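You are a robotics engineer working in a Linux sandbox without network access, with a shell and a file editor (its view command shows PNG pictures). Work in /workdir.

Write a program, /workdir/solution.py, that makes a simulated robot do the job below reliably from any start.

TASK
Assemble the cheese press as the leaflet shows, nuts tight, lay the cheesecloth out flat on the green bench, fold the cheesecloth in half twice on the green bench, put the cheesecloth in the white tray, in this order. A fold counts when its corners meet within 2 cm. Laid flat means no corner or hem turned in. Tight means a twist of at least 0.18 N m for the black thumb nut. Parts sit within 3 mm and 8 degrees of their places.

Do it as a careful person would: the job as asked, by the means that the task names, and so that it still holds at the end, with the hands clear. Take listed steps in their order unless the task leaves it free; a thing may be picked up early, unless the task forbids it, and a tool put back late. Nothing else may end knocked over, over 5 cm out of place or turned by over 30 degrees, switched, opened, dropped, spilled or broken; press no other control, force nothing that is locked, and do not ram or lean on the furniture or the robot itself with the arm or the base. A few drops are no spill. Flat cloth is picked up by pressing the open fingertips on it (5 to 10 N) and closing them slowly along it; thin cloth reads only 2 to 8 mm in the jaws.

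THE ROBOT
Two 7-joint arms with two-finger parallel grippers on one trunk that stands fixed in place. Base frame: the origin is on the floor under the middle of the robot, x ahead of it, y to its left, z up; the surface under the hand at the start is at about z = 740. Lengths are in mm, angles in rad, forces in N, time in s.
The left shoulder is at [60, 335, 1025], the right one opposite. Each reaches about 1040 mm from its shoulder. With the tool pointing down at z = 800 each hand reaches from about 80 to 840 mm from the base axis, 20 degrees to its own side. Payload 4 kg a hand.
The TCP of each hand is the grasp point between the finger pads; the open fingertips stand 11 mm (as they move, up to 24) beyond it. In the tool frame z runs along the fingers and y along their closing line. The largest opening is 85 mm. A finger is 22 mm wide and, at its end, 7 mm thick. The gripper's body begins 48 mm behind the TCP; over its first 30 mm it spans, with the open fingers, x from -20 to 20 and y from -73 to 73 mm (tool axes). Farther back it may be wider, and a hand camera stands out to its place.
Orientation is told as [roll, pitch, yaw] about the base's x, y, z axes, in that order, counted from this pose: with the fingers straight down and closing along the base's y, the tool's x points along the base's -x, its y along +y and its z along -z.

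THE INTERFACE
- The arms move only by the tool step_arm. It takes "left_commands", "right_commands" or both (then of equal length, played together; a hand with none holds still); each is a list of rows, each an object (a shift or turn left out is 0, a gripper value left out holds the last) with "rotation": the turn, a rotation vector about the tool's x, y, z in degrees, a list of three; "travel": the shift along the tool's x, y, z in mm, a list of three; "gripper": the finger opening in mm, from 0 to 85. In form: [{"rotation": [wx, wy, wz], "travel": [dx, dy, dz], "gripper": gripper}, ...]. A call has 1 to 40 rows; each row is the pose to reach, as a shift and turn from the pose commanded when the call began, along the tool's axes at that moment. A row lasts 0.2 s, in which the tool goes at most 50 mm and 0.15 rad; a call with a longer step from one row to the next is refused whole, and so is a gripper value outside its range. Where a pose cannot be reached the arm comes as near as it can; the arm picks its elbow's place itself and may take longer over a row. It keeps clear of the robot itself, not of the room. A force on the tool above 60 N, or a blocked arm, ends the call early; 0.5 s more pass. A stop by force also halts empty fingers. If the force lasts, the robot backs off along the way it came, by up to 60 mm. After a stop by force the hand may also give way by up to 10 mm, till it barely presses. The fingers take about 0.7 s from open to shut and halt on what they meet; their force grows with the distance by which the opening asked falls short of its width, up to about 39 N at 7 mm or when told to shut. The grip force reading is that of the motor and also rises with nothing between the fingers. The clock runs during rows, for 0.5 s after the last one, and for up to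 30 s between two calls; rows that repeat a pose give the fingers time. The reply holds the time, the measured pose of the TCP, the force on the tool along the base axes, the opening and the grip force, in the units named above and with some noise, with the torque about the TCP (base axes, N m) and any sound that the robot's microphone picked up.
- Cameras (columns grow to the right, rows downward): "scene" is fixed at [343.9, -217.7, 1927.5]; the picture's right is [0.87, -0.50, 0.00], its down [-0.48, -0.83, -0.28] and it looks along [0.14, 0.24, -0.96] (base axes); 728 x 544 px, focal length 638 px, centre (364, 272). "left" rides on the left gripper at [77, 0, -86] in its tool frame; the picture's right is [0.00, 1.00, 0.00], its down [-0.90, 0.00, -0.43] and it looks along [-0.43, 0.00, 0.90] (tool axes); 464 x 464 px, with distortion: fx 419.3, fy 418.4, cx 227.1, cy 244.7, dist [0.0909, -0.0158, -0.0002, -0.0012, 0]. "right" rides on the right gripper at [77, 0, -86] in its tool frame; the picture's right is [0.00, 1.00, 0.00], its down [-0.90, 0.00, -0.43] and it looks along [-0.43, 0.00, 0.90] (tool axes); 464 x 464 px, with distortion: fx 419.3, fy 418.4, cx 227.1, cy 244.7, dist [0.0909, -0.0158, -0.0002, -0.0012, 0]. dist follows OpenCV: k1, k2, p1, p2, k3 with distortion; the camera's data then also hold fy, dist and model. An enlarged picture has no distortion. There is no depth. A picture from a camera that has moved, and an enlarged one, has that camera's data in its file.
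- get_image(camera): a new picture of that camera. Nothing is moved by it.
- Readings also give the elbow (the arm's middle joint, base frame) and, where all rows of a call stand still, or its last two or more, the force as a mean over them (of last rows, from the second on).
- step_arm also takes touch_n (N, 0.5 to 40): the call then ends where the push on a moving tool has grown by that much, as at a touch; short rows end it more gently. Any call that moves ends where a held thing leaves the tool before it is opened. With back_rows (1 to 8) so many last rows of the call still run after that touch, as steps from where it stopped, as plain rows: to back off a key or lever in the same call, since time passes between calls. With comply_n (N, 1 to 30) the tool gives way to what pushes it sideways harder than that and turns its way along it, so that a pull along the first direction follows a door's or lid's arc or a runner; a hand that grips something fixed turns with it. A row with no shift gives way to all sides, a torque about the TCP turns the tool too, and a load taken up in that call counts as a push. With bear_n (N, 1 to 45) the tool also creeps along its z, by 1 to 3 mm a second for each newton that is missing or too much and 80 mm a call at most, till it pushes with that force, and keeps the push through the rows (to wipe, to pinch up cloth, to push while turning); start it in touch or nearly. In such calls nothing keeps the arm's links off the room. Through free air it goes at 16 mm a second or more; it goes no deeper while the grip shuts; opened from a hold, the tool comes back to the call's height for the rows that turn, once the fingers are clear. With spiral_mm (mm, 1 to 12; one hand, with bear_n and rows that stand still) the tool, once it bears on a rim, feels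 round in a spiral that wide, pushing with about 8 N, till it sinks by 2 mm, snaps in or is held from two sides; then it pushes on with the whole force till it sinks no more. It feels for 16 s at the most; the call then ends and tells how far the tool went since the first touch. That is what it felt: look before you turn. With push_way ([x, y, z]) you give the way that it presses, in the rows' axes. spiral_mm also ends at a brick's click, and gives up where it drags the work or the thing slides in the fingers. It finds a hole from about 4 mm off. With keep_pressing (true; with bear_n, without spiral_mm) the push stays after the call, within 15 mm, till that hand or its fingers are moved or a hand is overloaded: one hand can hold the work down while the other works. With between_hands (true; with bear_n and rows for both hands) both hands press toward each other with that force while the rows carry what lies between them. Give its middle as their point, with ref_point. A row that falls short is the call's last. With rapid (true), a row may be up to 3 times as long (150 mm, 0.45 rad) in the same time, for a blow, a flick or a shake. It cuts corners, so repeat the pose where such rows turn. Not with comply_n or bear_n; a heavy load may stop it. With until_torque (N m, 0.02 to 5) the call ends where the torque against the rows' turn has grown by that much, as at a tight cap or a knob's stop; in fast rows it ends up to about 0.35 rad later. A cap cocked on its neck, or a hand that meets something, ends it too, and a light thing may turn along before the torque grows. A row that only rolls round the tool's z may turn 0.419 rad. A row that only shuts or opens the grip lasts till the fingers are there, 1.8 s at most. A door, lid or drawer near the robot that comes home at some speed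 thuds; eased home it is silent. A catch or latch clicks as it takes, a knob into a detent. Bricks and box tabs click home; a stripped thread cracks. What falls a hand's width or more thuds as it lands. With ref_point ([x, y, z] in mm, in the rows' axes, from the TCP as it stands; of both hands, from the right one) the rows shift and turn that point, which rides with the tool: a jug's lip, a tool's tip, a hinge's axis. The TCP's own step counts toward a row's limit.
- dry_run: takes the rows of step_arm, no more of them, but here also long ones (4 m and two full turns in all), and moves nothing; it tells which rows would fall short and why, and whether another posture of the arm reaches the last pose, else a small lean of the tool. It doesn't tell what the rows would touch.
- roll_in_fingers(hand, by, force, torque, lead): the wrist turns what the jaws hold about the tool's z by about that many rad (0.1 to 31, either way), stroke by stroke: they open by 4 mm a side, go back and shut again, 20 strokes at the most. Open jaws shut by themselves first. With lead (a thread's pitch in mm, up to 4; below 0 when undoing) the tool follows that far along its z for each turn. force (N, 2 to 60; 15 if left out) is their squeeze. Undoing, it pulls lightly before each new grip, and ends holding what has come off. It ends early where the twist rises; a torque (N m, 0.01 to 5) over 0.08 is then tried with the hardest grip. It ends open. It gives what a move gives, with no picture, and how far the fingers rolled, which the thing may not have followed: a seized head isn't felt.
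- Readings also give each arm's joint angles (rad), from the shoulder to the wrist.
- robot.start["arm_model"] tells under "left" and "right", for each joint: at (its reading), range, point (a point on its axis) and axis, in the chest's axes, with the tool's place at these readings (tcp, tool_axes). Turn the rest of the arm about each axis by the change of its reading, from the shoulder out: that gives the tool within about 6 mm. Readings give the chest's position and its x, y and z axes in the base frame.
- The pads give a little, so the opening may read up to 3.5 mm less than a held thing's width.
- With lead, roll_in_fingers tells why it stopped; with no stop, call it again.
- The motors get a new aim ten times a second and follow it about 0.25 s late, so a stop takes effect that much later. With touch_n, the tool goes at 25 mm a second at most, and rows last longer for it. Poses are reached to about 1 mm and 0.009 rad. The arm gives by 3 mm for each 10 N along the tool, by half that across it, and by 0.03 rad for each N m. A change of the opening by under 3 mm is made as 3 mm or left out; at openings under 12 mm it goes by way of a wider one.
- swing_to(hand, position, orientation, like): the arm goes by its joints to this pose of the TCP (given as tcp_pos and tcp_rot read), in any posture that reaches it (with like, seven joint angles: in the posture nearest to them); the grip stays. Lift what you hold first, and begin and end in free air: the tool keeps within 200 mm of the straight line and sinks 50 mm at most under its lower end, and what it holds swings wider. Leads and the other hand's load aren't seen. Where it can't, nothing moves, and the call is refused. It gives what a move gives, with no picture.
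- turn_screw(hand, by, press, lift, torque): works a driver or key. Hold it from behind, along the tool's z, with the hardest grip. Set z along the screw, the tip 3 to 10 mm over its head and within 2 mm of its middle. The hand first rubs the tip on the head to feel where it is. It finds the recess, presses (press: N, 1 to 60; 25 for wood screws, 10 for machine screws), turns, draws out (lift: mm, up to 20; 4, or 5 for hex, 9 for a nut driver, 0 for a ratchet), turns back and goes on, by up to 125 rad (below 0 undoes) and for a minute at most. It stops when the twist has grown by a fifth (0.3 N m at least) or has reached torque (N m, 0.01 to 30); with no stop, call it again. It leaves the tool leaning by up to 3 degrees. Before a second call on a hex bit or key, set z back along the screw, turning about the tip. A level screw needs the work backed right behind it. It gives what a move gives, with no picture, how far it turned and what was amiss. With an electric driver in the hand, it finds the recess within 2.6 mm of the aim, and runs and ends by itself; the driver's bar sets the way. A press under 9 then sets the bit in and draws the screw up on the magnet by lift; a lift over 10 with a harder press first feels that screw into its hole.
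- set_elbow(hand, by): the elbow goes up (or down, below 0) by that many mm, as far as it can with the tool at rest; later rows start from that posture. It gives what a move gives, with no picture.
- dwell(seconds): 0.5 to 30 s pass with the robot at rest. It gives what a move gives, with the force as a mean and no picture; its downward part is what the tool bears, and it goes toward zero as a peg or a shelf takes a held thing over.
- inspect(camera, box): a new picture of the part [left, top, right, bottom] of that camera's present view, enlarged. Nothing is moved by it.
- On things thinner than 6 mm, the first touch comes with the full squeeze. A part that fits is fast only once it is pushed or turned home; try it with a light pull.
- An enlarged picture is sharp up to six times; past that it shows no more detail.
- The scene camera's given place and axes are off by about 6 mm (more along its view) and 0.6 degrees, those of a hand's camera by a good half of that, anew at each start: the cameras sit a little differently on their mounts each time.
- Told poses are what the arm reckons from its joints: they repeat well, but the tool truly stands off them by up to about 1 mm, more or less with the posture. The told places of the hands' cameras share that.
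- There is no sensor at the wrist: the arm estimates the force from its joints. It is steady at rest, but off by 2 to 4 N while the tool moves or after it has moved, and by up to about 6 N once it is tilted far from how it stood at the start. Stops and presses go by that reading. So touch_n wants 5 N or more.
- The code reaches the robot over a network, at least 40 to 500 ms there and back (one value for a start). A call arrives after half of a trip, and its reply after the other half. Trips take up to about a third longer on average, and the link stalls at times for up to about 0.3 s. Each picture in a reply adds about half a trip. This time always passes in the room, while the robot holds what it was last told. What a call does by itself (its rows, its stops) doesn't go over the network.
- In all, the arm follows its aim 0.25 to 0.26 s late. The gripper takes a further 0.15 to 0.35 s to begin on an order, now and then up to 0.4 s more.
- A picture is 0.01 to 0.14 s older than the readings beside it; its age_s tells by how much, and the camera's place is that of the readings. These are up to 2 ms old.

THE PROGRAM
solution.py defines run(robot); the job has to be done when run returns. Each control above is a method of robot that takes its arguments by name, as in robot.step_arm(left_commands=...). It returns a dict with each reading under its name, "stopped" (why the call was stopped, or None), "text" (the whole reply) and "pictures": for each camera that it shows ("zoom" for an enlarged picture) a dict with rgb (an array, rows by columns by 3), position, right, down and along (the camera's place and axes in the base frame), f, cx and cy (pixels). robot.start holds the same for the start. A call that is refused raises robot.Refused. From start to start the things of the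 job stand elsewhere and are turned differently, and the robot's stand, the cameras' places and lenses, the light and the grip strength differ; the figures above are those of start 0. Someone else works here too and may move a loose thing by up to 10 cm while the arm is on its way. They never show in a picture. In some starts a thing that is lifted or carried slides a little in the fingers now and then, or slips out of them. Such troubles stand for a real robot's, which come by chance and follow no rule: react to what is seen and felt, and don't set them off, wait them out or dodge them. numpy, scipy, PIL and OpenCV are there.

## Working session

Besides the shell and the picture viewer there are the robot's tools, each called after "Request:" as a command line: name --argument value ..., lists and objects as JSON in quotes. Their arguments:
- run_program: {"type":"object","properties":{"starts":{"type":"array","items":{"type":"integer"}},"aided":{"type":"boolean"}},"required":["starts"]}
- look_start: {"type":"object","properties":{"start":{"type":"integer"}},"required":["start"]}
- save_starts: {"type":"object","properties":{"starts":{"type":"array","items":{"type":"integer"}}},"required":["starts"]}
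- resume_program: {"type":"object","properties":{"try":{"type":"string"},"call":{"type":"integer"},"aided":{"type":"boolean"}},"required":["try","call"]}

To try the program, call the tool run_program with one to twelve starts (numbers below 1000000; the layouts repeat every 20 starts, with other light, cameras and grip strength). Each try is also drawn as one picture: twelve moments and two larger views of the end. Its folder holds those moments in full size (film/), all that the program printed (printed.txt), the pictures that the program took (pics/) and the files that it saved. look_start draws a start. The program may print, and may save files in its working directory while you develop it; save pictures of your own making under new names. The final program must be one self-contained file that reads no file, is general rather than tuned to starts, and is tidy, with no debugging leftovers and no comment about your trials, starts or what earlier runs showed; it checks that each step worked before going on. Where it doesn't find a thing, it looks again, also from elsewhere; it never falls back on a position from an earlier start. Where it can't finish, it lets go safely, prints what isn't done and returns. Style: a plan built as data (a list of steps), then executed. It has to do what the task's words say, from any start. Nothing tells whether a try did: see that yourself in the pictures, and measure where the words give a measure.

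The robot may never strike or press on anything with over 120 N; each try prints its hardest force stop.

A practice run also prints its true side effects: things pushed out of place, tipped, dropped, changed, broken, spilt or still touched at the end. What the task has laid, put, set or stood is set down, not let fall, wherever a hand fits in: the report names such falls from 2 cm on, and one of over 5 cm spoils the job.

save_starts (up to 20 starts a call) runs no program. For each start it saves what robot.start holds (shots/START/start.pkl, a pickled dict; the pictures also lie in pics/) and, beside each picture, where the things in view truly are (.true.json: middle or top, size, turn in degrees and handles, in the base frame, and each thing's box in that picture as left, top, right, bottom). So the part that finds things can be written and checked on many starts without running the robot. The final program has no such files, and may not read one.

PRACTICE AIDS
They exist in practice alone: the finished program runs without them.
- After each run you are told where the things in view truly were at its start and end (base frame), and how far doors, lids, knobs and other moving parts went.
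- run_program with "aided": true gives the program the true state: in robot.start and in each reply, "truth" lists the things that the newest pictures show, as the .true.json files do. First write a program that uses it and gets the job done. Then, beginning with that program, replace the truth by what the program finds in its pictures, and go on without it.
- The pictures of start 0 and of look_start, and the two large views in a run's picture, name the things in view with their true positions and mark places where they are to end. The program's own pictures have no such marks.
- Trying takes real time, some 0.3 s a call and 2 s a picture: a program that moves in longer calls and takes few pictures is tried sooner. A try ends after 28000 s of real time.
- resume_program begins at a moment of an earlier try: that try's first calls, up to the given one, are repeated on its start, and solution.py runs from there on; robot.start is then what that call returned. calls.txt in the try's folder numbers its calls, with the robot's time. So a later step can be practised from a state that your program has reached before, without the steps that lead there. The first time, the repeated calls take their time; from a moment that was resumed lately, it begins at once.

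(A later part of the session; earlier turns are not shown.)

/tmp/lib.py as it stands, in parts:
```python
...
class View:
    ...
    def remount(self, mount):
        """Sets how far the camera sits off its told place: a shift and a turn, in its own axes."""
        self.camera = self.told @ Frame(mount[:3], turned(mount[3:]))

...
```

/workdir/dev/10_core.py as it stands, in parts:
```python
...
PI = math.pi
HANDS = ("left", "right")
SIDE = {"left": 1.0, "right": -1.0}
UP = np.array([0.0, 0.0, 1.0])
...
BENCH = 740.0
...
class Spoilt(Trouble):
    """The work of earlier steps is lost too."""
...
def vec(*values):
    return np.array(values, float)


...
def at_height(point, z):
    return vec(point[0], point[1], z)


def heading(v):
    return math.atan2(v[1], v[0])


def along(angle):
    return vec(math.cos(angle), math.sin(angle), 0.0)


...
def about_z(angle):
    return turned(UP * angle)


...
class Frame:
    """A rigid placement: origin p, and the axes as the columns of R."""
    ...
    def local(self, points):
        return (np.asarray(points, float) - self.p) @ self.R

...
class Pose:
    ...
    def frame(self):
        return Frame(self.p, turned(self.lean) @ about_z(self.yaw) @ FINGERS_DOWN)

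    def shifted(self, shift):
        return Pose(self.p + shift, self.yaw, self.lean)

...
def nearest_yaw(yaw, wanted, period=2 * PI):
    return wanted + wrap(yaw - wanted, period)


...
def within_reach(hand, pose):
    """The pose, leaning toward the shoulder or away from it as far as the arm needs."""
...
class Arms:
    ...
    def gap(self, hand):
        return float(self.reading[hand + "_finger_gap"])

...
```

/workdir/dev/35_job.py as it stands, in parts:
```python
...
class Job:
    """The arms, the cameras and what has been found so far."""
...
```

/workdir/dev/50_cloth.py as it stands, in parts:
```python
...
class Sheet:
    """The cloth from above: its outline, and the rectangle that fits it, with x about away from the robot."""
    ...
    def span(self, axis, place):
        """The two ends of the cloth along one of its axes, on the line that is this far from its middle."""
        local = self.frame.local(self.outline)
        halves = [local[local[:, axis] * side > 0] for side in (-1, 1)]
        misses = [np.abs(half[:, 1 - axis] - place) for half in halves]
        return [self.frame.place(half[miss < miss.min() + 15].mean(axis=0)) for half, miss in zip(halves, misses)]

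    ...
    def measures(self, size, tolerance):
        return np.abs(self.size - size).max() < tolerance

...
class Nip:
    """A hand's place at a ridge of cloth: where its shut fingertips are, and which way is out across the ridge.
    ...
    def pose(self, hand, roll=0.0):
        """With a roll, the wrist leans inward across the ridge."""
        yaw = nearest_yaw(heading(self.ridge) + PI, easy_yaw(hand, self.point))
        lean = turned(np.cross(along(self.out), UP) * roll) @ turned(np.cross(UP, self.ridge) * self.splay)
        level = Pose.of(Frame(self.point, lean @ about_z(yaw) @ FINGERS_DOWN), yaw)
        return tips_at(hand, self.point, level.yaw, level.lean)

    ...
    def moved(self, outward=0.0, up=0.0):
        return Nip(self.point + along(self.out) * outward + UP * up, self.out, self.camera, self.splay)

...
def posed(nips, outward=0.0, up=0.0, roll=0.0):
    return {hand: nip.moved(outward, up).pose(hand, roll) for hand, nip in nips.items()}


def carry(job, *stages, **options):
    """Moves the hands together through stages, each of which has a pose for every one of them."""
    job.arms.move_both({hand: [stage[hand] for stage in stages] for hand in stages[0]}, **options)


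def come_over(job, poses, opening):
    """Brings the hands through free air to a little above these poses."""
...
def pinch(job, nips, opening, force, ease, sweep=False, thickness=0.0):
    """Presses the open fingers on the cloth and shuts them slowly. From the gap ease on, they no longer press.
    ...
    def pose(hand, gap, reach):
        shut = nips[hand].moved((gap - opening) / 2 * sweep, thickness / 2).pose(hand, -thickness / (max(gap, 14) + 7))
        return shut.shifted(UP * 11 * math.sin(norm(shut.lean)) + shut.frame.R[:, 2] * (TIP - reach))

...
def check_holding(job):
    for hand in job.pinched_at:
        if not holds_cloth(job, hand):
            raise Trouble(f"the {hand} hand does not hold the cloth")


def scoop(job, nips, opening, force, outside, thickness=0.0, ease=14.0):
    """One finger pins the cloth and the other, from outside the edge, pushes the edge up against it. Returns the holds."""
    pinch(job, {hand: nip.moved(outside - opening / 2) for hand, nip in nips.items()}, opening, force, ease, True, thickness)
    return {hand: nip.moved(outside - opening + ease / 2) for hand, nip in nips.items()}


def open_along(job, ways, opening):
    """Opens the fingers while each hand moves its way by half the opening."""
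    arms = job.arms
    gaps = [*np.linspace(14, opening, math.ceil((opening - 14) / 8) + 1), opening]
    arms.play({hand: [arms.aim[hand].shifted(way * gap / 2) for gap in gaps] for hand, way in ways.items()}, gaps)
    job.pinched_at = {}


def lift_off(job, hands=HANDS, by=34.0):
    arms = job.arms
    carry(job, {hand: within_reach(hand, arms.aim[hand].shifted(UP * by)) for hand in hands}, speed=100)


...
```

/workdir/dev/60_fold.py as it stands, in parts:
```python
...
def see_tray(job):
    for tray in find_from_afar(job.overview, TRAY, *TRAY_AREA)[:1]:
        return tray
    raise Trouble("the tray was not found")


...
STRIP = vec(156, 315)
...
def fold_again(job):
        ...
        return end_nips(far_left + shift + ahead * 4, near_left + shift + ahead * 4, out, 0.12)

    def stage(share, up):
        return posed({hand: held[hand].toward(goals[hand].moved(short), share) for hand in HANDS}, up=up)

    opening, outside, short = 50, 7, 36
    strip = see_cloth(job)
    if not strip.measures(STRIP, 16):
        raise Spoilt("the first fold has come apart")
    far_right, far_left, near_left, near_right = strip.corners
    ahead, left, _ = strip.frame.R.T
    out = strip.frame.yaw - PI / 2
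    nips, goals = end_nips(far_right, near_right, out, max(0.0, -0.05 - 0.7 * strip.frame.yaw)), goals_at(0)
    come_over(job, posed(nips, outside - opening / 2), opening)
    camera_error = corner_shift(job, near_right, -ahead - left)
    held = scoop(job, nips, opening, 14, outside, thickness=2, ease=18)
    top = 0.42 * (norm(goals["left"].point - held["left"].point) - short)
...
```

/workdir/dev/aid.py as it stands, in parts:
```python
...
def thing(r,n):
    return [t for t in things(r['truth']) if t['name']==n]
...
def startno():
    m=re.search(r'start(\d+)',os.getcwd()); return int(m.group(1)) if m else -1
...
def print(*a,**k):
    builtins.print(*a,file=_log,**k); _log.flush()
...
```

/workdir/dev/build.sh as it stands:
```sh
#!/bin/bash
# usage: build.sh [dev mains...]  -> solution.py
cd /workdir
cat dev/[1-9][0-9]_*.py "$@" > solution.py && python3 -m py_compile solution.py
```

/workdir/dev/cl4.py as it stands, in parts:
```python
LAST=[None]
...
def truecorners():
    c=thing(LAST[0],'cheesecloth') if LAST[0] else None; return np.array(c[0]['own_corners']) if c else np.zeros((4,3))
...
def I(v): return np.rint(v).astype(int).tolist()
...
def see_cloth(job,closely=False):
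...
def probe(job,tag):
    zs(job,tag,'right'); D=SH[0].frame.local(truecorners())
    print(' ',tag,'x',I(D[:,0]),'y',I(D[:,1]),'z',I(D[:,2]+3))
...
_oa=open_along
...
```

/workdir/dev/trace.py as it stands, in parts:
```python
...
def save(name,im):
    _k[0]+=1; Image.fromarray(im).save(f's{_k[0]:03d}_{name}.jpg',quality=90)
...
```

View /workdir/v/a.png

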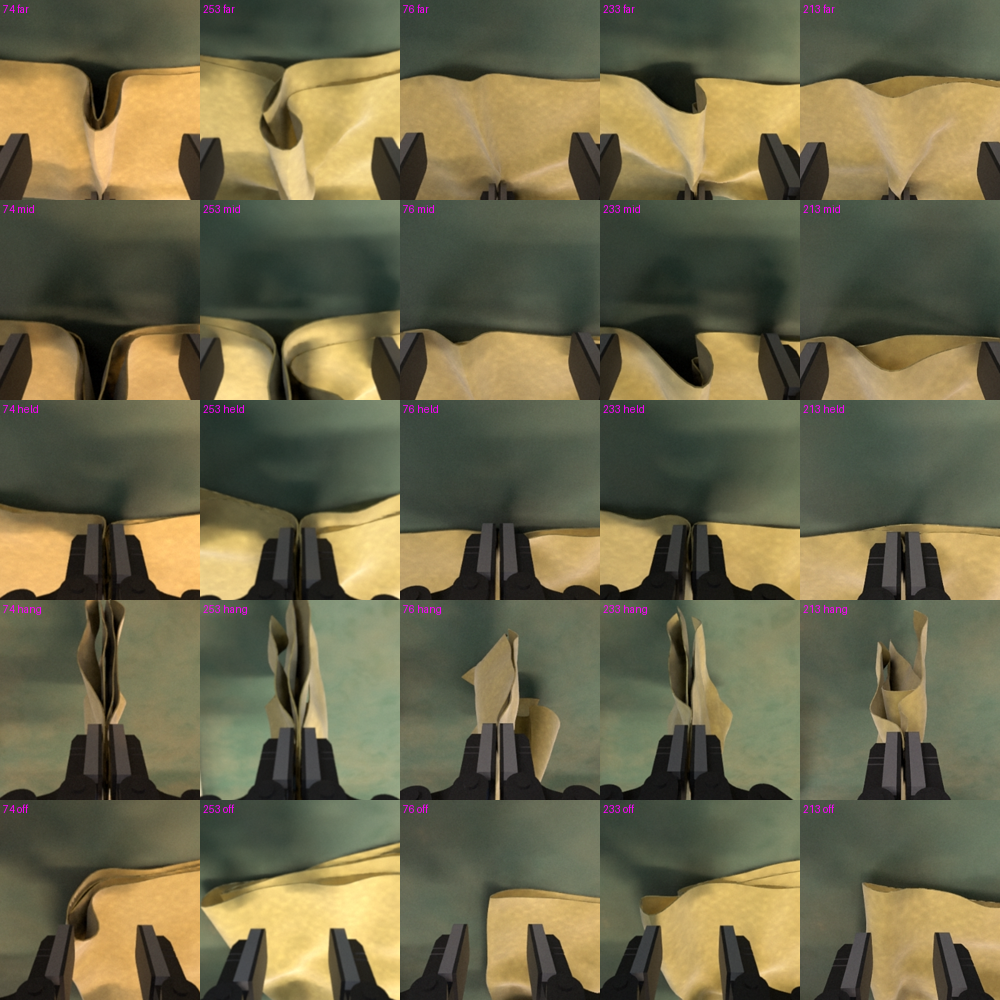

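```bash
cd /workdir; grep -l "hover" dev/*; grep -n "'far'" dev/nip_old.py; sed -n '/^def fold_mid\|^def fold2\|^def second/,/^def [a-z]*(/p' dev/nip_old.py | head -5; awk '/def .*\(/{d=$0} /far/{print d}' dev/nip_old.py | uniq; grep -n "def " dev/nip_old.py | cut -c1-150; ls -la --time-style=+%d_%H:%M dev/main_c*.py dev/main_d?.py | awk '{print $6,$7}' | sort | tail -22 | tr '\n' ' '
```

```text
80:        carry(job,{far:at(far,d).moved(0,lift).pose(far),near:opened(at(near,d),near,nop,45)},speed=50); state3(job,'far',s,near)
def fold_mid(job,s,fin,op,lift,drag,nop=70,inset=18,far='right',near='left'):
    g=job.arms; C,X,Y=axes(s); o=s.frame.yaw-PI/2
    m=np.mean([np.mean(s.frame.local(np.array(s.span(1,x)))[:,1]) for x in(-45,0,45)]); E,F=(at_height(p,BENCH+2) for p in s.span(0,m))
    E,F=(p+Y*(m-s.frame.local(p)[1]) for p in(E,F))
    held={far:Nip(F-X*fin,o,1,.27),near:Nip(E+X*inset,o,-1,.28)}
def fold_mid(job,s,fin,op,lift,drag,nop=70,inset=18,far='right',near='left'):
1:def zs(job,tag,cam='right'):
3:def report(job,tag):
5:def Q(job): print(' q',*[job.arms.joints(h).round(1).tolist() for h in HANDS])
6:def axes(s): return [at_height(c,BENCH) for c in s.corners],s.frame.R[:,0],s.frame.R[:,1]
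7:def variant():
9:def flatrep(tag):
12:def line(lane,held,half,x,z,out,roll=0.0,splay=None):
14:def spread_side(job,s,lane):
21:    def L(x,z,d=0,r=0): return {h:Nip(lane.place(vec(x,(half-d)*SIDE[h],z)),lane.yaw+SIDE[h]*PI/2,-SIDE[h],-r).pose(h) for h in HANDS}
27:def stretch_pair(job,A,B,by=14,inset=9,yaws=None):
34:def fold_h(job,s,strip,op=48,half=128,depth=24,drag=50,roll=.55,side=0):
47:def state2(job,tag,s,cam):
49:def brush(job,nips,op,way,force=6):
57:def opened(nip,hand,op,up=0):
59:def state3(job,tag,s,cam):
61:def shut(job,nip,hand,a,b,force=None,up=1):
71:def fold_mid(job,s,fin,op,lift,drag,nop=70,inset=18,far='right',near='left'):
95:def transfer(job,s,tray,spine,D,land=104):
100:    def st(m,turn,u,z,v): return {h:Nip(at_height(m,z+v*L[h])+about_z(turn)@(base[h]-mid)-along(o+turn)*u*L[h],o+turn,n.camera,n.splay).pose(h) fo
24_17:33 dev/main_c8.py 24_17:41 dev/main_c9.py 24_18:07 dev/main_c10.py 24_21:01 dev/main_c11.py 24_21:40 dev/main_c12.py 24_21:53 dev/main_c13.py 24_22:15 dev/main_c14.py 24_22:39 dev/main_c15.py 24_22:48 dev/main_c16.py 24_23:37 dev/main_c17.py 24_23:51 dev/main_c18.py 25_01:30 dev/main_c19.py 25_01:53 dev/main_c20.py 25_03:27 dev/main_c21.py 25_03:56 dev/main_c22.py 25_04:14 dev/main_c23.py 25_04:30 dev/main_c24.py 25_04:51 dev/main_d1.py 25_05:51 dev/main_d2.py 25_06:23 dev/main_d3.py 25_07:13 dev/main_d5.py 25_07:26 dev/main_d4.py 
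```

```bash
cd /workdir; sed -n 57,94p dev/nip_old.py | cut -c1-260; cat dev/main_c21.py | cut -c1-200
```

```text
def opened(nip,hand,op,up=0):
    p=nip.moved(0,up).pose(hand); return p.shifted(UP*11*math.sin(norm(p.lean))+p.frame.R[:,2]*(TIP-fingertip(op)))
def state3(job,tag,s,cam):
    zs(job,tag,cam); K=truecorners(); D=s.frame.local(K); print(' ',tag,'x',I(D[:,0]),'y',I(D[:,1]),'z',I(K[:,2]-740))
def shut(job,nip,hand,a,b,force=None,up=1):
    g=job.arms; G=[*np.linspace(a,max(b,14),math.ceil((a-max(b,14))/6)+1)[1:]]+[b]*(4 if b==0 else 2); at=a
    for _ in range(4):
        if force:
            off=g.aim[hand].p-opened(nip,hand,at).p
            P=[opened(nip,hand,x) for x in G]; P=[p.shifted(off+p.frame.R[:,2]*0.3*(fingertip(x)-fingertip(at))) for p,x in zip(P,G)]
            r=g.play({hand:P},G,bear_n=force)
        else: r=g.play({hand:[opened(nip,hand,x,up) for x in G]},G)
        if not r: return
        at=g.gap(hand); G=[x for x in G if x<at-3 or x==b]
def fold_mid(job,s,fin,op,lift,drag,nop=70,inset=18,far='right',near='left'):
    g=job.arms; C,X,Y=axes(s); o=s.frame.yaw-PI/2
    m=np.mean([np.mean(s.frame.local(np.array(s.span(1,x)))[:,1]) for x in(-45,0,45)]); E,F=(at_height(p,BENCH+2) for p in s.span(0,m))
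    E,F=(p+Y*(m-s.frame.local(p)[1]) for p in(E,F))
    held={far:Nip(F-X*fin,o,1,.27),near:Nip(E+X*inset,o,-1,.28)}
    at=lambda h,d: Nip(held[h].point+X*d,o,held[h].camera,held[h].splay)
    come_over(job,posed(held),nop); carry(job,{near:opened(held[near],near,nop,45)})
    pinch(job,{far:held[far]},op,8)
    for d in(0,drag/2,drag):
        carry(job,{far:at(far,d).moved(0,lift).pose(far),near:opened(at(near,d),near,nop,45)},speed=50); state3(job,'far',s,near)
    n=at(near,drag)
    carry(job,*[{near:opened(n,near,nop,z),far:at(far,drag).moved(0,3).pose(far)} for z in(8,4,1)],speed=80); zs(job,'mid',near)
    shut(job,n,near,nop,0)
    state3(job,'held',s,near)
    D={far:op/2,near:24}; L={h:156-D[h] for h in D}
    carry(job,{h:at(h,drag).moved(0,30).pose(h) for h in held},speed=130)
    st=lambda x,u,z,v: {h:held[h].moved(-78+x+u*L[h],z+v*L[h]).pose(h) for h in held}
    carry(job,st(78,0,56,1),speed=130); check_holding(job); state2(job,'hang',s,near)
    carry(job,st(-57,0,56,1),speed=130,rest=2)
    carry(job,st(-57,0,22,1),st(-50,1,45,0),st(-12,1,12,0),st(0,1,6,0),speed=120,rest=1)
    g.play({h:[g.aim[h]]*3 for h in HANDS},[30]*3)
    lift_off(job); zs(job,'off',near)
    held[near]=Nip(held[near].point+X*4,o,1,-.28); held[far]=Nip(F-X*20,o,1,.24)
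    return {h:n.moved(L[h]-78,-2) for h,n in held.items()},D
def run(robot):
    job=Job(robot); g=job.arms; n=startno(); v=VAR[n]
    print('V',v)
    tray=cheat_calibrate(job)
    try:
        s=see_cloth(job); lane,sp=find_lane(job,160,175,157,vec(480,0,0))
        spread_side(job,s,lane); s=see_cloth(job); C,X,Y=axes(s)
        stretch_pair(job,C[1]+(-X-Y)*14,C[3]+(X+Y)*8)
        s=see_cloth(job); flatrep('s1')
        strip,sp=find_lane(job,85,100,172,vec(420,0,0))
        fold_h(job,s,strip)
        s=see_cloth(job); K=truecorners(); print('F1',I(s.size),'miss',I((K[0]-K[3])@s.frame.R),I((K[1]-K[2])@s.frame.R))
        spine=fold_mid(job,s,*v)
        s=report(job,'F2')
        transfer(job,s,tray,*spine); report(job,'TRAY')
    except Trouble as t:
        print('TROUBLE',t); g.move_both({h:[g.aim[h]]*3 for h in HANDS},grip=40); job.survey()
VAR=dict(zip((213,233,253,74,94,193,76),[(30,48,3,40),(30,48,3,80),(30,48,20,60),(22,48,10,80),(38,48,10,60),(22,40,40,60),(30,40,10,100)]))
```

```bash
cd /workdir; ls runs/064_start22/*.pkl | xargs -n1 basename | tr '\n' ' '; grep -n inspect runs/064_start22/calls.txt | cut -c1-90; sed -n 88,100p runs/064_start22/calls.txt | cut -c1-90; tail -2 runs/064_start22/calls.txt | cut -c1-90; for r in runs/063_* runs/064_start19 runs/064_start73; do echo $r $(grep inspect $r/calls.txt | awk '{print $1}' | tr '\n' ' ') $(grep '^F1' $r/log.txt | cut -c1-50); done; cat dev/main_r3.py | tail -12 | cut -c1-200; ls runs | grep -v '_start[0-9]*$' | head
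```

```text
s01_z.pkl s02_z.pkl s03_z.pkl s04_z.pkl s05_zF0.pkl s06_zF1.pkl s07_z.pkl s08_down.pkl s09_off.pkl s10_zF2.pkl s11_z.pkl s12_zT.pkl 25:25 76.1 s inspect
47:47 141.3 s inspect
58:58 163.2 s inspect
70:70 193.0 s inspect
72:72 194.4 s inspect
93:93 261.3 s inspect
95:95 262.8 s inspect
121:121 331.0 s inspect
133:133 356.8 s inspect
147:147 397.2 s inspect
88 248.4 s step_arm
89 250.8 s step_arm
90 255.2 s swing_to
91 260.3 s swing_to
92 260.7 s get_image
93 261.3 s inspect
94 262.2 s get_image
95 262.8 s inspect
96 269.4 s swing_to
97 278.0 s swing_to
98 279.8 s step_arm
99 280.2 s get_image
100 281.5 s step_arm
146 396.6 s get_image
147 397.2 s inspect
runs/063_start18 25 47 58 70 83 93 134 148 F1 [157, 315] miss [3, -3, -1] [-1, 0, -1]
runs/063_start19 25 47 58 70 83 93 133 147 F1 [155, 315] miss [1, -8, -1] [-2, -3, 0]
runs/063_start22 25 47 58 70 83 93 133 147 F1 [155, 315] miss [2, 0, -2] [1, 2, 0]
runs/063_start25 25 47 58 70 83 93 133 147 F1 [153, 319] miss [23, -12, 0] [-3, -13, 1]
runs/063_start26 25 47 58 70 83 93 133 147 F1 [156, 311] miss [3, 2, -1] [5, 3, 0]
runs/063_start32 25 47 58 70 83 93 134 148 F1 [158, 318] miss [-1, -2, -2] [-1, -1, -1]
runs/063_start73 15 37 48 60 73 83 113 127 F1 [156, 317] miss [1, -1, -1] [0, -3, 0]
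runs/064_start19 25 47 58 70 72 93 95 121 133 147 F1 [156, 316] miss [-1, -5, -1] [0, -2, 0] gap [0,
runs/064_start73 15 37 48 60 62 83 85 111 113 127 F1 [156, 317] miss [0, -5, -1] [-1, -5, 1] gap [0,
def run(robot):
    job=Job(robot); g=job.arms; n=startno()
    job.survey(); g.robot.start['truth']=LAST[0]['truth']; tray=cheat_calibrate(job)
    try:
        s=report(job,'F2')
        transfer(job,s,tray,50,5,9,.06,0,(38,18) if n==50 else (18,38),(.31,.25)); report(job,'TRAY')
    except Trouble as t:
        print('TROUBLE',t); g.move_both({h:[g.aim[h]]*3 for h in HANDS},grip=40); job.survey()
```

```bash
cd /workdir; cat > dev/res.py <<'E'
import glob,fcntl,time
def variant():
    with open('/workdir/dev/counter','r+') as f:
        fcntl.flock(f,fcntl.LOCK_EX); n=int(f.read() or 0); f.seek(0); f.write(str(n+1)); f.truncate()
    return n
def resumed(robot):
    job=Job(robot); n=startno()
    p=sorted(glob.glob(f'/workdir/runs/064_start{n}/*zF1.pkl') or glob.glob(f'/workdir/runs/063_start{n}/*zF1.pkl'))
    if p: job.mounts['scene']=pickle.load(open(p[-1],'rb'))[1]; job.scene.remount(job.mounts['scene'])
    job.base=Frame(vec(600,330,740)); job.folded=True
    return job
E
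cat > dev/main_f1.py <<'E'
def run(robot):
    t0=time.time(); job=resumed(robot); g=job.arms; v=variant(); op,force=[(84,10),(84,38),(50,38)][v%3]
    print('V',op,force,time.strftime('%H:%M:%S'))
    s=see_cloth(job); X,Y,_=s.frame.R.T; o=s.frame.yaw-PI/2
    E,F=(at_height(p,BENCH+2) for p in s.span(0,0))
    n=Nip(E+X*16,o,-1,0)
    try:
        pinch(job,{'right':n},op,force,14); probe(job,'a')
        carry(job,{'right':n.moved(0,30).pose('right')},speed=60,rest=1); probe(job,'b'); print(g.gap('right'))
    except Trouble as t: print(t)
    print('real',round(time.time()-t0),'robot',g.reading['time_s'])
E
echo 0 > dev/counter; dev/build.sh dev/aid.py dev/cl4.py dev/res.py dev/main_f1.py
```

```text
(no output)
```

Request:
resume_program --try "064_start22" --call 93 --aided true

```text
start 22: the program ran to its end; ended at 286 s after 12 calls; force stops 0; side effects: cloth tray was pushed out of place; cheesecloth is still touched; picture: runs/065_start22/film.png
truly, at the start (base frame, mm): cheese press base middle [597.0, 275.0, 810.0], turned -96.0 degrees; cheese hoop middle [385.0, 418.0, 775.0], turned 34.0 degrees; wooden follower middle [393.0, 289.0, 784.0], turned -93.0 degrees; press bar middle [286.0, 355.0, 766.0], turned -93.0 degrees; black thumb nut middle [317.0, 185.0, 757.0], turned 146.0 degrees; black thumb nut middle [443.0, 214.0, 757.0], turned 1.0 degrees; cheesecloth middle [451.0, 38.0, 749.0], its own corners [[574.0, -84.0, 741.0], [598.0, 100.0, 741.0], [307.0, 129.0, 741.0], [328.0, -90.0, 741.0]], 57% lying open; green bench top [613.0, -120.0, 740.0], turned -90.0 degrees; cloth tray top [566.0, -282.0, 744.0], turned -106.0 degrees; press parts board middle [354.0, 316.0, 748.0], turned -93.0 degrees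; white tray middle [566.0, -282.0, 755.0], turned -106.0 degrees
truly, at the end (base frame, mm): cheese press base middle [597.0, 275.0, 810.0], turned -96.0 degrees; cheese hoop middle [385.0, 418.0, 775.0], turned 34.0 degrees; wooden follower middle [393.0, 289.0, 784.0], turned -93.0 degrees; press bar middle [286.0, 355.0, 766.0], turned -93.0 degrees; black thumb nut middle [317.0, 185.0, 757.0], turned 146.0 degrees; black thumb nut middle [443.0, 214.0, 757.0], turned 1.0 degrees; cheesecloth middle [333.0, -26.0, 749.0], its own corners [[239.0, -138.0, 741.0], [249.0, 88.0, 741.0], [248.0, 91.0, 741.0], [234.0, -129.0, 741.0]], 44% lying open; green bench top [613.0, -120.0, 740.0], turned -90.0 degrees; cloth tray top [550.0, -336.0, 744.0], turned -105.0 degrees; press parts board middle [354.0, 316.0, 748.0], turned -93.0 degrees; white tray middle [550.0, -336.0, 755.0], turned -105.0 degrees
```

Request:
resume_program --try "064_start22" --call 93 --aided true

```text
start 22: the program ran to its end; ended at 321 s after 9 calls; force stops 0; side effects: cloth tray was pushed out of place; cheesecloth is still touched; picture: runs/066_start22/film.png
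truly, at the start (base frame, mm): cheese press base middle [597.0, 275.0, 810.0], turned -96.0 degrees; cheese hoop middle [385.0, 418.0, 775.0], turned 34.0 degrees; wooden follower middle [393.0, 289.0, 784.0], turned -93.0 degrees; press bar middle [286.0, 355.0, 766.0], turned -93.0 degrees; black thumb nut middle [317.0, 185.0, 757.0], turned 146.0 degrees; black thumb nut middle [443.0, 214.0, 757.0], turned 1.0 degrees; cheesecloth middle [451.0, 38.0, 749.0], its own corners [[574.0, -84.0, 741.0], [598.0, 100.0, 741.0], [307.0, 129.0, 741.0], [328.0, -90.0, 741.0]], 57% lying open; green bench top [613.0, -120.0, 740.0], turned -90.0 degrees; cloth tray top [566.0, -282.0, 744.0], turned -106.0 degrees; press parts board middle [354.0, 316.0, 748.0], turned -93.0 degrees; white tray middle [566.0, -282.0, 755.0], turned -106.0 degrees
truly, at the end (base frame, mm): cheese press base middle [597.0, 275.0, 810.0], turned -96.0 degrees; cheese hoop middle [385.0, 418.0, 775.0], turned 34.0 degrees; wooden follower middle [393.0, 289.0, 784.0], turned -93.0 degrees; press bar middle [286.0, 355.0, 766.0], turned -93.0 degrees; black thumb nut middle [317.0, 185.0, 757.0], turned 146.0 degrees; black thumb nut middle [443.0, 214.0, 757.0], turned 1.0 degrees; cheesecloth middle [337.0, -24.0, 744.0], its own corners [[239.0, -133.0, 741.0], [257.0, 92.0, 741.0], [257.0, 96.0, 741.0], [237.0, -131.0, 741.0]], 45% lying open; green bench top [613.0, -120.0, 740.0], turned -90.0 degrees; cloth tray top [550.0, -336.0, 744.0], turned -105.0 degrees; press parts board middle [354.0, 316.0, 748.0], turned -93.0 degrees; white tray middle [550.0, -336.0, 755.0], turned -105.0 degrees; filter parts board middle [506.0, 300.0, 545.0], turned -90.0 degrees
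```

```bash
cd /workdir; ls -d runs/06[5-9]*; cat runs/06[5-9]*/log.txt
```

```text
runs/065_start22
runs/066_start22
V 84 10 08:58:22
 g 2.0
  a x [-99, -98, -99, -102] y [-119, 114, 117, -116] z [1, 1, 1, 1]
  b x [-99, -105, -106, -104] y [-119, 107, 110, -111] z [1, 1, 1, 1]
2.0
real 75 robot 285.7
V 84 38 09:01:27
 g 88.1
the right hand does not hold the cloth
real 197 robot 320.9
```

```bash
cd /workdir; ls runs/065_start22 runs/066_start22; python3 -c "
from PIL import Image; import glob
f=sorted(glob.glob('runs/065_start22/s0*.png'))[1:]+sorted(glob.glob('runs/065_start22/film/*'))[-1:]
W=Image.new('RGB',(464*len(f),464))
for i,p in enumerate(f): W.paste(Image.open(p).resize((464,464)),(464*i,0))
W.save('v/a.png'); print(f)"; tail -12 runs/066_start22/calls.txt; tail -12 runs/065_start22/calls.txt
```

```text
runs/065_start22:
calls.txt
film
film.png
log.txt
pics
printed.txt
s01_z.pkl
s01_z.png
s02_a.pkl
s02_a.png
s03_b.pkl
s03_b.png
solution.py

runs/066_start22:
calls.txt
film
film.png
log.txt
pics
printed.txt
s01_z.pkl
s01_z.png
solution.py
['runs/065_start22/s02_a.png', 'runs/065_start22/s03_b.png', 'runs/065_start22/film/11_286s.png']
91 260.3 s swing_to
92 260.7 s get_image
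93 261.3 s inspect
94 261.8 s get_image
95 262.3 s get_image
96 262.9 s inspect
97 270.6 s swing_to
98 272.7 s step_arm
99 274.4 s step_arm
100 276.6 s step_arm
101 314.1 s step_arm
102 320.9 s step_arm
94 261.8 s get_image
95 262.4 s get_image
96 262.9 s inspect
97 270.7 s swing_to
98 272.9 s step_arm
99 274.5 s step_arm
100 276.2 s step_arm
101 280.3 s step_arm
102 283.4 s step_arm
103 283.7 s get_image
104 285.7 s step_arm
105 286.1 s get_image
```

View /workdir/v/a.png

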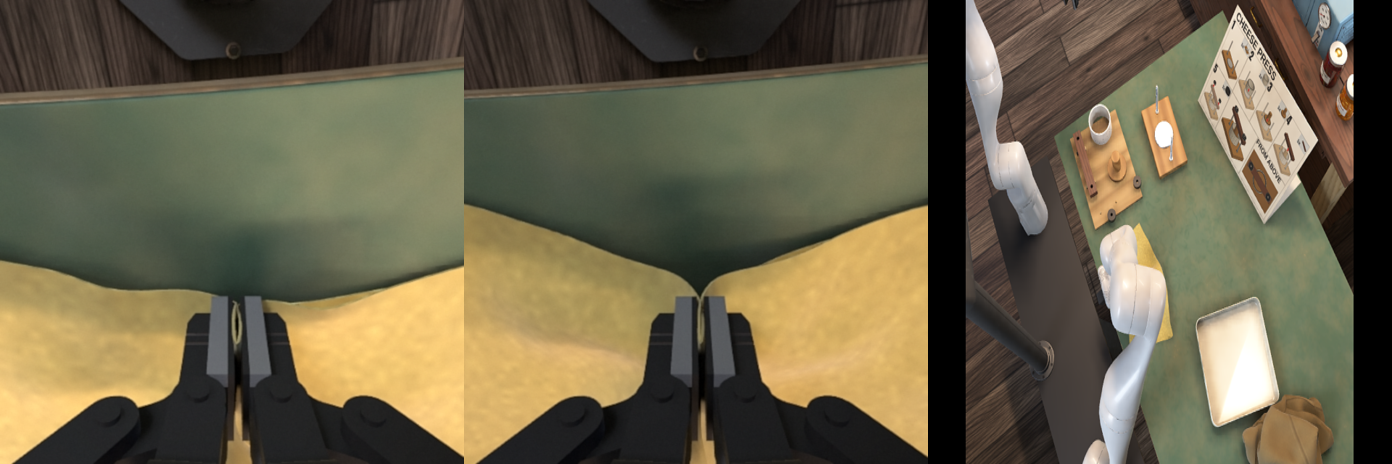

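```bash
cd /workdir; cp dev/60_fold.py dev/old064_60_fold.txt; cp dev/50_cloth.py dev/old064_50_cloth.txt; cat > dev/main_g1.py <<'E'
import functools
N=startno()
def fold_again(job,opening=84,force=10,inset=16,first=False,splay=0.1,push=26):
    def nips(frame,x,z,taut=2):
        return {h:Nip(frame.place(vec(x,(57+taut)*s,z)),frame.yaw,s,splay*(h=='left')) for h,s in SIDE.items()}
    def line(frame,x,z,roll=0.0): return posed(nips(frame,x,z),roll=-0.55*roll)
    strip=see_cloth(job,closely=True)
    if not strip.measures(STRIP,16): raise Spoilt('the first fold has come apart')
    hem=strip.frame.local(strip.span(0,0)[0])[0]
    m=Frame(at_height(strip.frame.place(vec(hem+inset+57,0,0)),BENCH+2),about_z(strip.frame.yaw-PI/2))
    K=truecorners(); print(' true centre',I(strip.frame.local(K)[:,1]))
    P=nips(m,0,0,0)
    if first:
        come_over(job,posed(P),opening)
        pinch(job,{'right':P['right']},opening,force,14); keep=job.pinched_at; probe(job,'one')
        pinch(job,{'left':P['left']},opening,force,14); job.pinched_at.update(keep)
    else: pinch(job,P,opening,force,14)
    hang,end=164-opening/2,50
    carry(job,line(m,0,30),speed=100,rest=1); probe(job,'tent')
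    carry(job,line(m,0,hang+49),speed=130)
    carry(job,line(m,end-hang-75,hang+51),speed=130,rest=2)
    check_holding(job); probe(job,'hang')
    carry(job,line(m,end-hang-75,hang-2),line(m,end-hang-15,hang-25),line(m,end-45,40,0.7),line(m,end-12,13,1),line(m,end,9,1),speed=120,rest=1)
    probe(job,'laid')
    ahead,aims=m.R[:,0],job.arms.aim
    _oa(job,dict.fromkeys(HANDS,ahead+UP*0.52),30)
    carry(job,*({h:within_reach(h,aims[h].shifted(s)) for h in HANDS} for s in (ahead*push,ahead*(push+10)+UP*30)),speed=100)
    probe(job,'off')
    see_cloth(job)
    c=thing(LAST[0],'cheesecloth'); print('top',c and c[0]['top_z'])
def put_in_tray(job,opening=26,force=12,outside=5,ease=14):
    def place(x, z):
        return {"right": Nip(tray.p + along(way) * x + UP * z, way, 1).pose("right")}
    stack = see_cloth(job)
    tray = see_tray(job)
    spine = Nip(at_height(stack.span(1, 0)[0], BENCH), stack.frame.yaw - PI / 2, 1)
    way = nearest_yaw(tray.yaw, (spine.out + heading(tray.p - spine.point)) / 2, PI / 2)
    held = scoop(job, {"right": spine}, opening=opening, force=force, outside=outside, thickness=2.5,ease=ease)
    carry(job, posed(held, 12, 22), speed=70); probe(job,'sp'); carry(job,posed(held, 45, 72), speed=70)
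    check_holding(job)
    carry(job, place(-150, 72), place(-70, 72), place(0, 60), place(35, 30), place(45, 14), speed=80, rest=1)
    check_holding(job)
    open_along(job, {"right": along(way)}, 36)
    lift_off(job, held, 70)
    see_cloth(job)
W={'opening':50,'force':14,'outside':7,'ease':18}
VAR={18:({},{}),19:({},W),22:({},{'opening':36}),25:({'force':7,'inset':12},W),26:({'opening':70},{}),32:({'first':True},W),73:({'first':True},{'opening':36})}
A,B=VAR.get(N,({},{})); print('V',A,B)
PLAN[11].action=lambda job:fold_again(job,**A); PLAN[13].action=lambda job:put_in_tray(job,**B)
for s in PLAN[9:]: s.tries=1
PLAN[9].tries=2
if 'mock' in os.getcwd():
    Sheet.measures=lambda *a:True; Sheet.lies_flat=True; Sheet.corner_gap=lambda *a:0
    def fb(job): job.base=Frame(vec(600,280,740))
    PLAN[0].action=fb; PLAN[12].action=fb
PLAN=PLAN[:1]+PLAN[8:12]+PLAN[13:]
E
dev/build.sh dev/aid.py dev/cl4.py dev/main_g1.py; python3 dev/mock.py 22 32; tail -22 /tmp/mock_start32/log.txt | cut -c1-100
```

```text
22 calls 121 Done: the press is assembled and the folded cloth lies in the tray.
32 calls 128 Done: the press is assembled and the folded cloth lies in the tray.
  #113 swing_to: 
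  #114 step_arm: 
  #115 step_arm: 
  #116 step_arm: 
  #117 step_arm: 
  #118 step_arm: 
 g 3.0
  #119 step_arm: 
  #120 get_image: 
  sp x [132, 143, -149, -113] y [-115, 71, 79, -138] z [1, 1, 1, 1]
  #121 step_arm: 
 g 3.0
  #122 step_arm: 
 g 3.0
  #123 step_arm: 
  #124 step_arm: 
  #125 step_arm: 
  #126 swing_to: 
  #127 get_image: 
  #128 inspect: 
T [245, 206] SPREAD 342/342 x [129, 140, -153, -116] y [-89, 96, 105, -112] z [1, 1, 1, 1]
Done: the press is assembled and the folded cloth lies in the tray.
```

Request:
run_program --starts '[18,19,22,25,26,32,73]' --aided true

```text
start 18: the program ran to its end; ended at 336 s after 139 calls; force stops 0; side effects: none; picture: runs/067_start18/film.png
truly, at the start (base frame, mm): cheese press base middle [626.0, 271.0, 810.0], turned -68.0 degrees; cheese hoop middle [423.0, 442.0, 775.0], turned 85.0 degrees; wooden follower middle [430.0, 326.0, 784.0], turned 25.0 degrees; press bar middle [314.0, 368.0, 766.0], turned -87.0 degrees; black thumb nut middle [294.0, 229.0, 757.0], turned -166.0 degrees; black thumb nut middle [478.0, 220.0, 757.0], turned -41.0 degrees; cheesecloth middle [527.0, 39.0, 749.0], its own corners [[652.0, -75.0, 741.0], [677.0, 108.0, 741.0], [388.0, 136.0, 741.0], [402.0, -82.0, 741.0]], 59% lying open; green bench top [663.0, -120.0, 740.0], turned -90.0 degrees; cloth tray top [518.0, -263.0, 744.0], turned -105.0 degrees; white tray middle [518.0, -263.0, 755.0], turned -105.0 degrees; press parts board middle [386.0, 336.0, 748.0], turned -87.0 degrees
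truly, at the end (base frame, mm): cheese press base middle [626.0, 271.0, 810.0], turned -68.0 degrees; cheese hoop middle [423.0, 442.0, 775.0], turned 85.0 degrees; wooden follower middle [430.0, 326.0, 784.0], turned 25.0 degrees; press bar middle [314.0, 368.0, 766.0], turned -87.0 degrees; black thumb nut middle [294.0, 229.0, 757.0], turned -166.0 degrees; black thumb nut middle [478.0, 220.0, 757.0], turned -41.0 degrees; cheesecloth middle [518.0, -290.0, 749.0], its own corners [[479.0, -184.0, 745.0], [455.0, -215.0, 746.0], [452.0, -218.0, 746.0], [467.0, -193.0, 748.0]], 28% lying open; green bench top [663.0, -120.0, 740.0], turned -90.0 degrees; cloth tray top [504.0, -310.0, 744.0], turned -104.0 degrees; brown shorts middle [661.0, -582.0, 772.0], its own corners (two of the hem, then the upper outer ends) [[618.0, -543.0, 741.0], [638.0, -649.0, 741.0], [666.0, -660.0, 763.0], [575.0, -550.0, 741.0]], the middle of its top edge [675.0, -662.0, 791.0], 21% lying open; press parts board middle [386.0, 336.0, 748.0], turned -87.0 degrees; white tray middle [504.0, -310.0, 755.0], turned -104.0 degrees

start 19: the program ran to its end; ended at 356 s after 139 calls; force stops 0; side effects: none; picture: runs/067_start19/film.png
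truly, at the start (base frame, mm): cheese press base middle [690.0, 213.0, 810.0], turned 25.0 degrees; cheese hoop middle [481.0, 359.0, 775.0], turned -89.0 degrees; wooden follower middle [469.0, 251.0, 784.0], turned 112.0 degrees; press bar middle [372.0, 307.0, 766.0], turned -89.0 degrees; black thumb nut middle [353.0, 156.0, 757.0], turned 155.0 degrees; black thumb nut middle [523.0, 130.0, 750.0], turned -137.0 degrees; cheesecloth middle [559.0, -65.0, 751.0], its own corners [[703.0, -154.0, 741.0], [705.0, 4.0, 741.0], [414.0, 25.0, 741.0], [436.0, -189.0, 741.0]], 57% lying open; green bench top [713.0, -170.0, 740.0], turned -90.0 degrees; cloth tray top [576.0, -362.0, 744.0], turned -113.0 degrees; press parts board middle [443.0, 273.0, 748.0], turned -89.0 degrees; white tray middle [576.0, -362.0, 755.0], turned -113.0 degrees
truly, at the end (base frame, mm): cheese press base middle [690.0, 213.0, 810.0], turned 25.0 degrees; cheese hoop middle [481.0, 359.0, 775.0], turned -89.0 degrees; wooden follower middle [469.0, 251.0, 784.0], turned 112.0 degrees; press bar middle [372.0, 307.0, 766.0], turned -89.0 degrees; black thumb nut middle [353.0, 156.0, 757.0], turned 155.0 degrees; black thumb nut middle [523.0, 130.0, 750.0], turned -137.0 degrees; cheesecloth middle [554.0, -398.0, 748.0], its own corners [[519.0, -295.0, 745.0], [514.0, -297.0, 748.0], [484.0, -318.0, 745.0], [510.0, -307.0, 745.0]], 28% lying open; green bench top [713.0, -170.0, 740.0], turned -90.0 degrees; cloth tray top [557.0, -405.0, 744.0], turned -112.0 degrees; white tray middle [557.0, -405.0, 755.0], turned -112.0 degrees; brown shorts middle [709.0, -637.0, 772.0], its own corners (two of the hem, then the upper outer ends) [[668.0, -604.0, 741.0], [688.0, -699.0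, 741.0], [718.0, -712.0, 762.0], [621.0, -621.0, 741.0]], the middle of its top edge [727.0, -714.0, 790.0], 21% lying open; press parts board middle [443.0, 273.0, 748.0], turned -89.0 degrees

start 22: the program ran to its end; ended at 376 s after 139 calls; force stops 0; side effects: cloth tray was pushed out of place; picture: runs/067_start22/film.png
truly, at the start (base frame, mm): cheese press base middle [597.0, 275.0, 810.0], turned -96.0 degrees; cheese hoop middle [385.0, 418.0, 775.0], turned 34.0 degrees; wooden follower middle [393.0, 289.0, 784.0], turned -93.0 degrees; press bar middle [286.0, 355.0, 766.0], turned -93.0 degrees; black thumb nut middle [317.0, 185.0, 757.0], turned 146.0 degrees; black thumb nut middle [443.0, 214.0, 757.0], turned 1.0 degrees; cheesecloth middle [451.0, 38.0, 749.0], its own corners [[574.0, -84.0, 741.0], [598.0, 100.0, 741.0], [307.0, 129.0, 741.0], [328.0, -90.0, 741.0]], 57% lying open; green bench top [613.0, -120.0, 740.0], turned -90.0 degrees; cloth tray top [566.0, -282.0, 744.0], turned -106.0 degrees; press parts board middle [354.0, 316.0, 748.0], turned -93.0 degrees; white tray middle [566.0, -282.0, 755.0], turned -106.0 degrees
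truly, at the end (base frame, mm): cheese press base middle [597.0, 275.0, 810.0], turned -96.0 degrees; cheese hoop middle [385.0, 418.0, 775.0], turned 34.0 degrees; wooden follower middle [393.0, 289.0, 784.0], turned -93.0 degrees; press bar middle [286.0, 355.0, 766.0], turned -93.0 degrees; black thumb nut middle [317.0, 185.0, 757.0], turned 146.0 degrees; black thumb nut middle [443.0, 214.0, 757.0], turned 1.0 degrees; cheesecloth middle [538.0, -325.0, 748.0], its own corners [[473.0, -238.0, 745.0], [464.0, -246.0, 747.0], [459.0, -260.0, 747.0], [467.0, -252.0, 745.0]], 27% lying open; green bench top [613.0, -120.0, 740.0], turned -90.0 degrees; cloth tray top [550.0, -336.0, 744.0], turned -105.0 degrees; brown shorts middle [611.0, -582.0, 772.0], its own corners (two of the hem, then the upper outer ends) [[568.0, -543.0, 741.0], [588.0, -649.0, 741.0], [616.0, -661.0, 763.0], [525.0, -550.0, 741.0]], the middle of its top edge [625.0, -662.0, 791.0], 21% lying open; press parts board middle [354.0, 316.0, 748.0], turned -93.0 degrees; white tray middle [550.0, -336.0, 755.0], turned -105.0 degrees

start 25: the program ran to its end; ended at 238 s after 103 calls; force stops 0; side effects: none; picture: runs/067_start25/film.png
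truly, at the start (base frame, mm): cheese press base middle [585.0, 391.0, 810.0], turned 58.0 degrees; cheese hoop middle [376.0, 476.0, 775.0], turned -125.0 degrees; wooden follower middle [365.0, 340.0, 784.0], turned -63.0 degrees; press bar middle [250.0, 421.0, 755.0], turned 87.0 degrees; black thumb nut middle [412.0, 258.0, 757.0], turned -5.0 degrees; black thumb nut middle [280.0, 274.0, 758.0], turned 130.0 degrees; cheesecloth middle [446.0, 37.0, 751.0], its own corners [[536.0, -100.0, 741.0], [606.0, 76.0, 741.0], [325.0, 157.0, 741.0], [305.0, -64.0, 741.0]], 57% lying open; green bench top [613.0, -70.0, 740.0], turned -90.0 degrees; cloth tray top [532.0, -245.0, 744.0], turned -118.0 degrees; white tray middle [532.0, -245.0, 755.0], turned -118.0 degrees; press parts board middle [359.0, 368.0, 748.0], turned -90.0 degrees; cheese press leaflet middle [880.0, 5.0, 873.0], turned -87.0 degrees
truly, at the end (base frame, mm): cheese press base middle [585.0, 391.0, 810.0], turned 58.0 degrees; cheese hoop middle [376.0, 476.0, 775.0], turned -125.0 degrees; wooden follower middle [365.0, 340.0, 784.0], turned -63.0 degrees; press bar middle [250.0, 421.0, 755.0], turned 87.0 degrees; black thumb nut middle [412.0, 258.0, 757.0], turned -5.0 degrees; black thumb nut middle [280.0, 274.0, 758.0], turned 130.0 degrees; cheesecloth middle [341.0, 24.0, 743.0], its own corners [[332.0, -154.0, 741.0], [246.0, 150.0, 742.0], [240.0, 174.0, 741.0], [268.0, -137.0, 744.0]], 54% lying open; green bench top [613.0, -70.0, 740.0], turned -90.0 degrees; cloth tray top [529.0, -249.0, 744.0], turned -118.0 degrees; brown shorts middle [610.0, -533.0, 772.0], its own corners (two of the hem, then the upper outer ends) [[567.0, -498.0, 741.0], [588.0, -599.0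, 741.0], [617.0, -611.0, 763.0], [522.0, -505.0, 741.0]], the middle of its top edge [625.0, -613.0, 791.0], 21% lying open; press parts board middle [359.0, 368.0, 748.0], turned -90.0 degrees

start 26: the program ran to its end; ended at 327 s after 139 calls; force stops 0; side effects: cloth tray was pushed out of place; picture: runs/067_start26/film.png
truly, at the start (base frame, mm): cheese press base middle [635.0, 329.0, 810.0], turned 163.0 degrees; cheese hoop middle [440.0, 410.0, 775.0], turned -90.0 degrees; wooden follower middle [440.0, 300.0, 784.0], turned -90.0 degrees; press bar middle [292.0, 408.0, 755.0], turned 90.0 degrees; black thumb nut middle [341.0, 179.0, 750.0], turned -99.0 degrees; black thumb nut middle [363.0, 243.0, 757.0], turned -157.0 degrees; cheesecloth middle [522.0, -5.0, 749.0], its own corners [[639.0, -109.0, 741.0], [669.0, 60.0, 741.0], [385.0, 95.0, 741.0], [389.0, -127.0, 741.0]], 57% lying open; green bench top [663.0, -120.0, 740.0], turned -90.0 degrees; cloth tray top [576.0, -262.0, 744.0], turned -93.0 degrees; white tray middle [576.0, -262.0, 755.0], turned -93.0 degrees; press parts board middle [400.0, 325.0, 748.0], turned -90.0 degrees
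truly, at the end (base frame, mm): cheese press base middle [635.0, 329.0, 810.0], turned 163.0 degrees; cheese hoop middle [440.0, 410.0, 775.0], turned -90.0 degrees; wooden follower middle [440.0, 300.0, 784.0], turned -90.0 degrees; press bar middle [292.0, 408.0, 755.0], turned 90.0 degrees; black thumb nut middle [341.0, 179.0, 750.0], turned -101.0 degrees; black thumb nut middle [363.0, 243.0, 757.0], turned -157.0 degrees; cheesecloth middle [573.0, -288.0, 747.0], its own corners [[519.0, -197.0, 755.0], [502.0, -202.0, 752.0], [497.0, -222.0, 746.0], [507.0, -212.0, 747.0]], 29% lying open; green bench top [663.0, -120.0, 740.0], turned -90.0 degrees; cloth tray top [573.0, -317.0, 744.0], turned -93.0 degrees; brown shorts middle [661.0, -582.0, 772.0], its own corners (two of the hem, then the upper outer ends) [[618.0, -543.0, 741.0], [638.0, -650.0, 741.0], [666.0, -661.0, 763.0], [575.0, -550.0, 741.0]], the middle of its top edge [674.0, -662.0, 791.0], 21% lying open; press parts board middle [400.0, 325.0, 748.0], turned -90.0 degrees; white tray middle [573.0, -317.0, 755.0], turned -93.0 degrees

start 32: the program ran to its end; ended at 368 s after 146 calls; force stops 0; side effects: cloth tray was pushed out of place; picture: runs/067_start32/film.png
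truly, at the start (base frame, mm): cheese press base middle [630.0, 204.0, 810.0], turned -85.0 degrees; cheese hoop middle [436.0, 295.0, 775.0], turned -86.0 degrees; wooden follower middle [408.0, 177.0, 784.0], turned 0.0 degrees; press bar middle [303.0, 100.0, 756.0], turned 94.0 degrees; black thumb nut middle [488.0, 80.0, 757.0], turned 83.0 degrees; black thumb nut middle [500.0, 184.0, 757.0], turned -114.0 degrees; cheesecloth middle [525.0, -115.0, 750.0], its own corners [[632.0, -209.0, 741.0], [678.0, -65.0, 741.0], [391.0, -12.0, 741.0], [388.0, -231.0, 741.0]], 56% lying open; green bench top [663.0, -220.0, 740.0], turned -90.0 degrees; cloth tray top [598.0, -360.0, 744.0], turned -71.0 degrees; press parts board middle [402.0, 207.0, 748.0], turned -86.0 degrees; white tray middle [598.0, -360.0, 755.0], turned -71.0 degrees
truly, at the end (base frame, mm): cheese press base middle [630.0, 204.0, 810.0], turned -85.0 degrees; cheese hoop middle [436.0, 295.0, 775.0], turned -86.0 degrees; wooden follower middle [408.0, 177.0, 784.0], turned 0.0 degrees; press bar middle [303.0, 100.0, 756.0], turned 94.0 degrees; black thumb nut middle [488.0, 80.0, 757.0], turned 83.0 degrees; black thumb nut middle [500.0, 184.0, 757.0], turned -114.0 degrees; cheesecloth middle [619.0, -408.0, 749.0], its own corners [[532.0, -346.0, 745.0], [530.0, -347.0, 749.0], [516.0, -380.0, 745.0], [528.0, -363.0, 745.0]], 28% lying open; green bench top [663.0, -220.0, 740.0], turned -90.0 degrees; cloth tray top [615.0, -411.0, 744.0], turned -71.0 degrees; brown shorts middle [661.0, -682.0, 772.0], its own corners (two of the hem, then the upper outer ends) [[618.0, -643.0, 741.0], [638.0, -749.0, 741.0], [666.0, -760.0, 763.0], [575.0, -650.0, 741.0]], the middle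 of its top edge [675.0, -762.0, 791.0], 21% lying open; white tray middle [615.0, -411.0, 755.0], turned -71.0 degrees

start 73: the program ran to its end; ended at 328 s after 136 calls; force stops 0; side effects: none; picture: runs/067_start73/film.png
truly, at the start (base frame, mm): cheese press base middle [640.0, 304.0, 810.0], turned -148.0 degrees; cheese hoop middle [421.0, 391.0, 775.0], turned 24.0 degrees; wooden follower middle [395.0, 248.0, 784.0], turned 89.0 degrees; press bar middle [312.0, 312.0, 766.0], turned -88.0 degrees; black thumb nut middle [290.0, 170.0, 757.0], turned 18.0 degrees; black thumb nut middle [415.0, 147.0, 757.0], turned 173.0 degrees; cheesecloth middle [509.0, -70.0, 751.0], its own corners [[639.0, -145.0, 741.0], [651.0, 20.0, 741.0], [358.0, 10.0, 741.0], [401.0, -207.0, 741.0]], 59% lying open; green bench top [663.0, -170.0, 740.0], turned -90.0 degrees; cloth tray top [595.0, -349.0, 744.0], turned -102.0 degrees; press parts board middle [383.0, 280.0, 748.0], turned -88.0 degrees; white tray middle [595.0, -349.0, 755.0], turned -102.0 degrees
truly, at the end (base frame, mm): cheese press base middle [640.0, 304.0, 810.0], turned -148.0 degrees; cheese hoop middle [421.0, 391.0, 775.0], turned 24.0 degrees; wooden follower middle [395.0, 248.0, 784.0], turned 89.0 degrees; press bar middle [312.0, 312.0, 766.0], turned -88.0 degrees; black thumb nut middle [290.0, 170.0, 757.0], turned 18.0 degrees; black thumb nut middle [415.0, 147.0, 757.0], turned 173.0 degrees; cheesecloth middle [596.0, -334.0, 748.0], its own corners [[551.0, -234.0, 745.0], [548.0, -235.0, 747.0], [522.0, -264.0, 745.0], [548.0, -241.0, 745.0]], 28% lying open; green bench top [663.0, -170.0, 740.0], turned -90.0 degrees; cloth tray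 top [595.0, -349.0, 744.0], turned -102.0 degrees; brown shorts middle [661.0, -632.0, 772.0], its own corners (two of the hem, then the upper outer ends) [[618.0, -593.0, 741.0], [638.0, -699.0, 741.0], [666.0, -710.0, 763.0], [575.0, -600.0, 741.0]], the middle of its top edge [675.0, -712.0, 791.0], 21% lying open; white tray middle [595.0, -349.0, 755.0], turned -102.0 degrees; press parts board middle [383.0, 280.0, 748.0], turned -88.0 degrees
```

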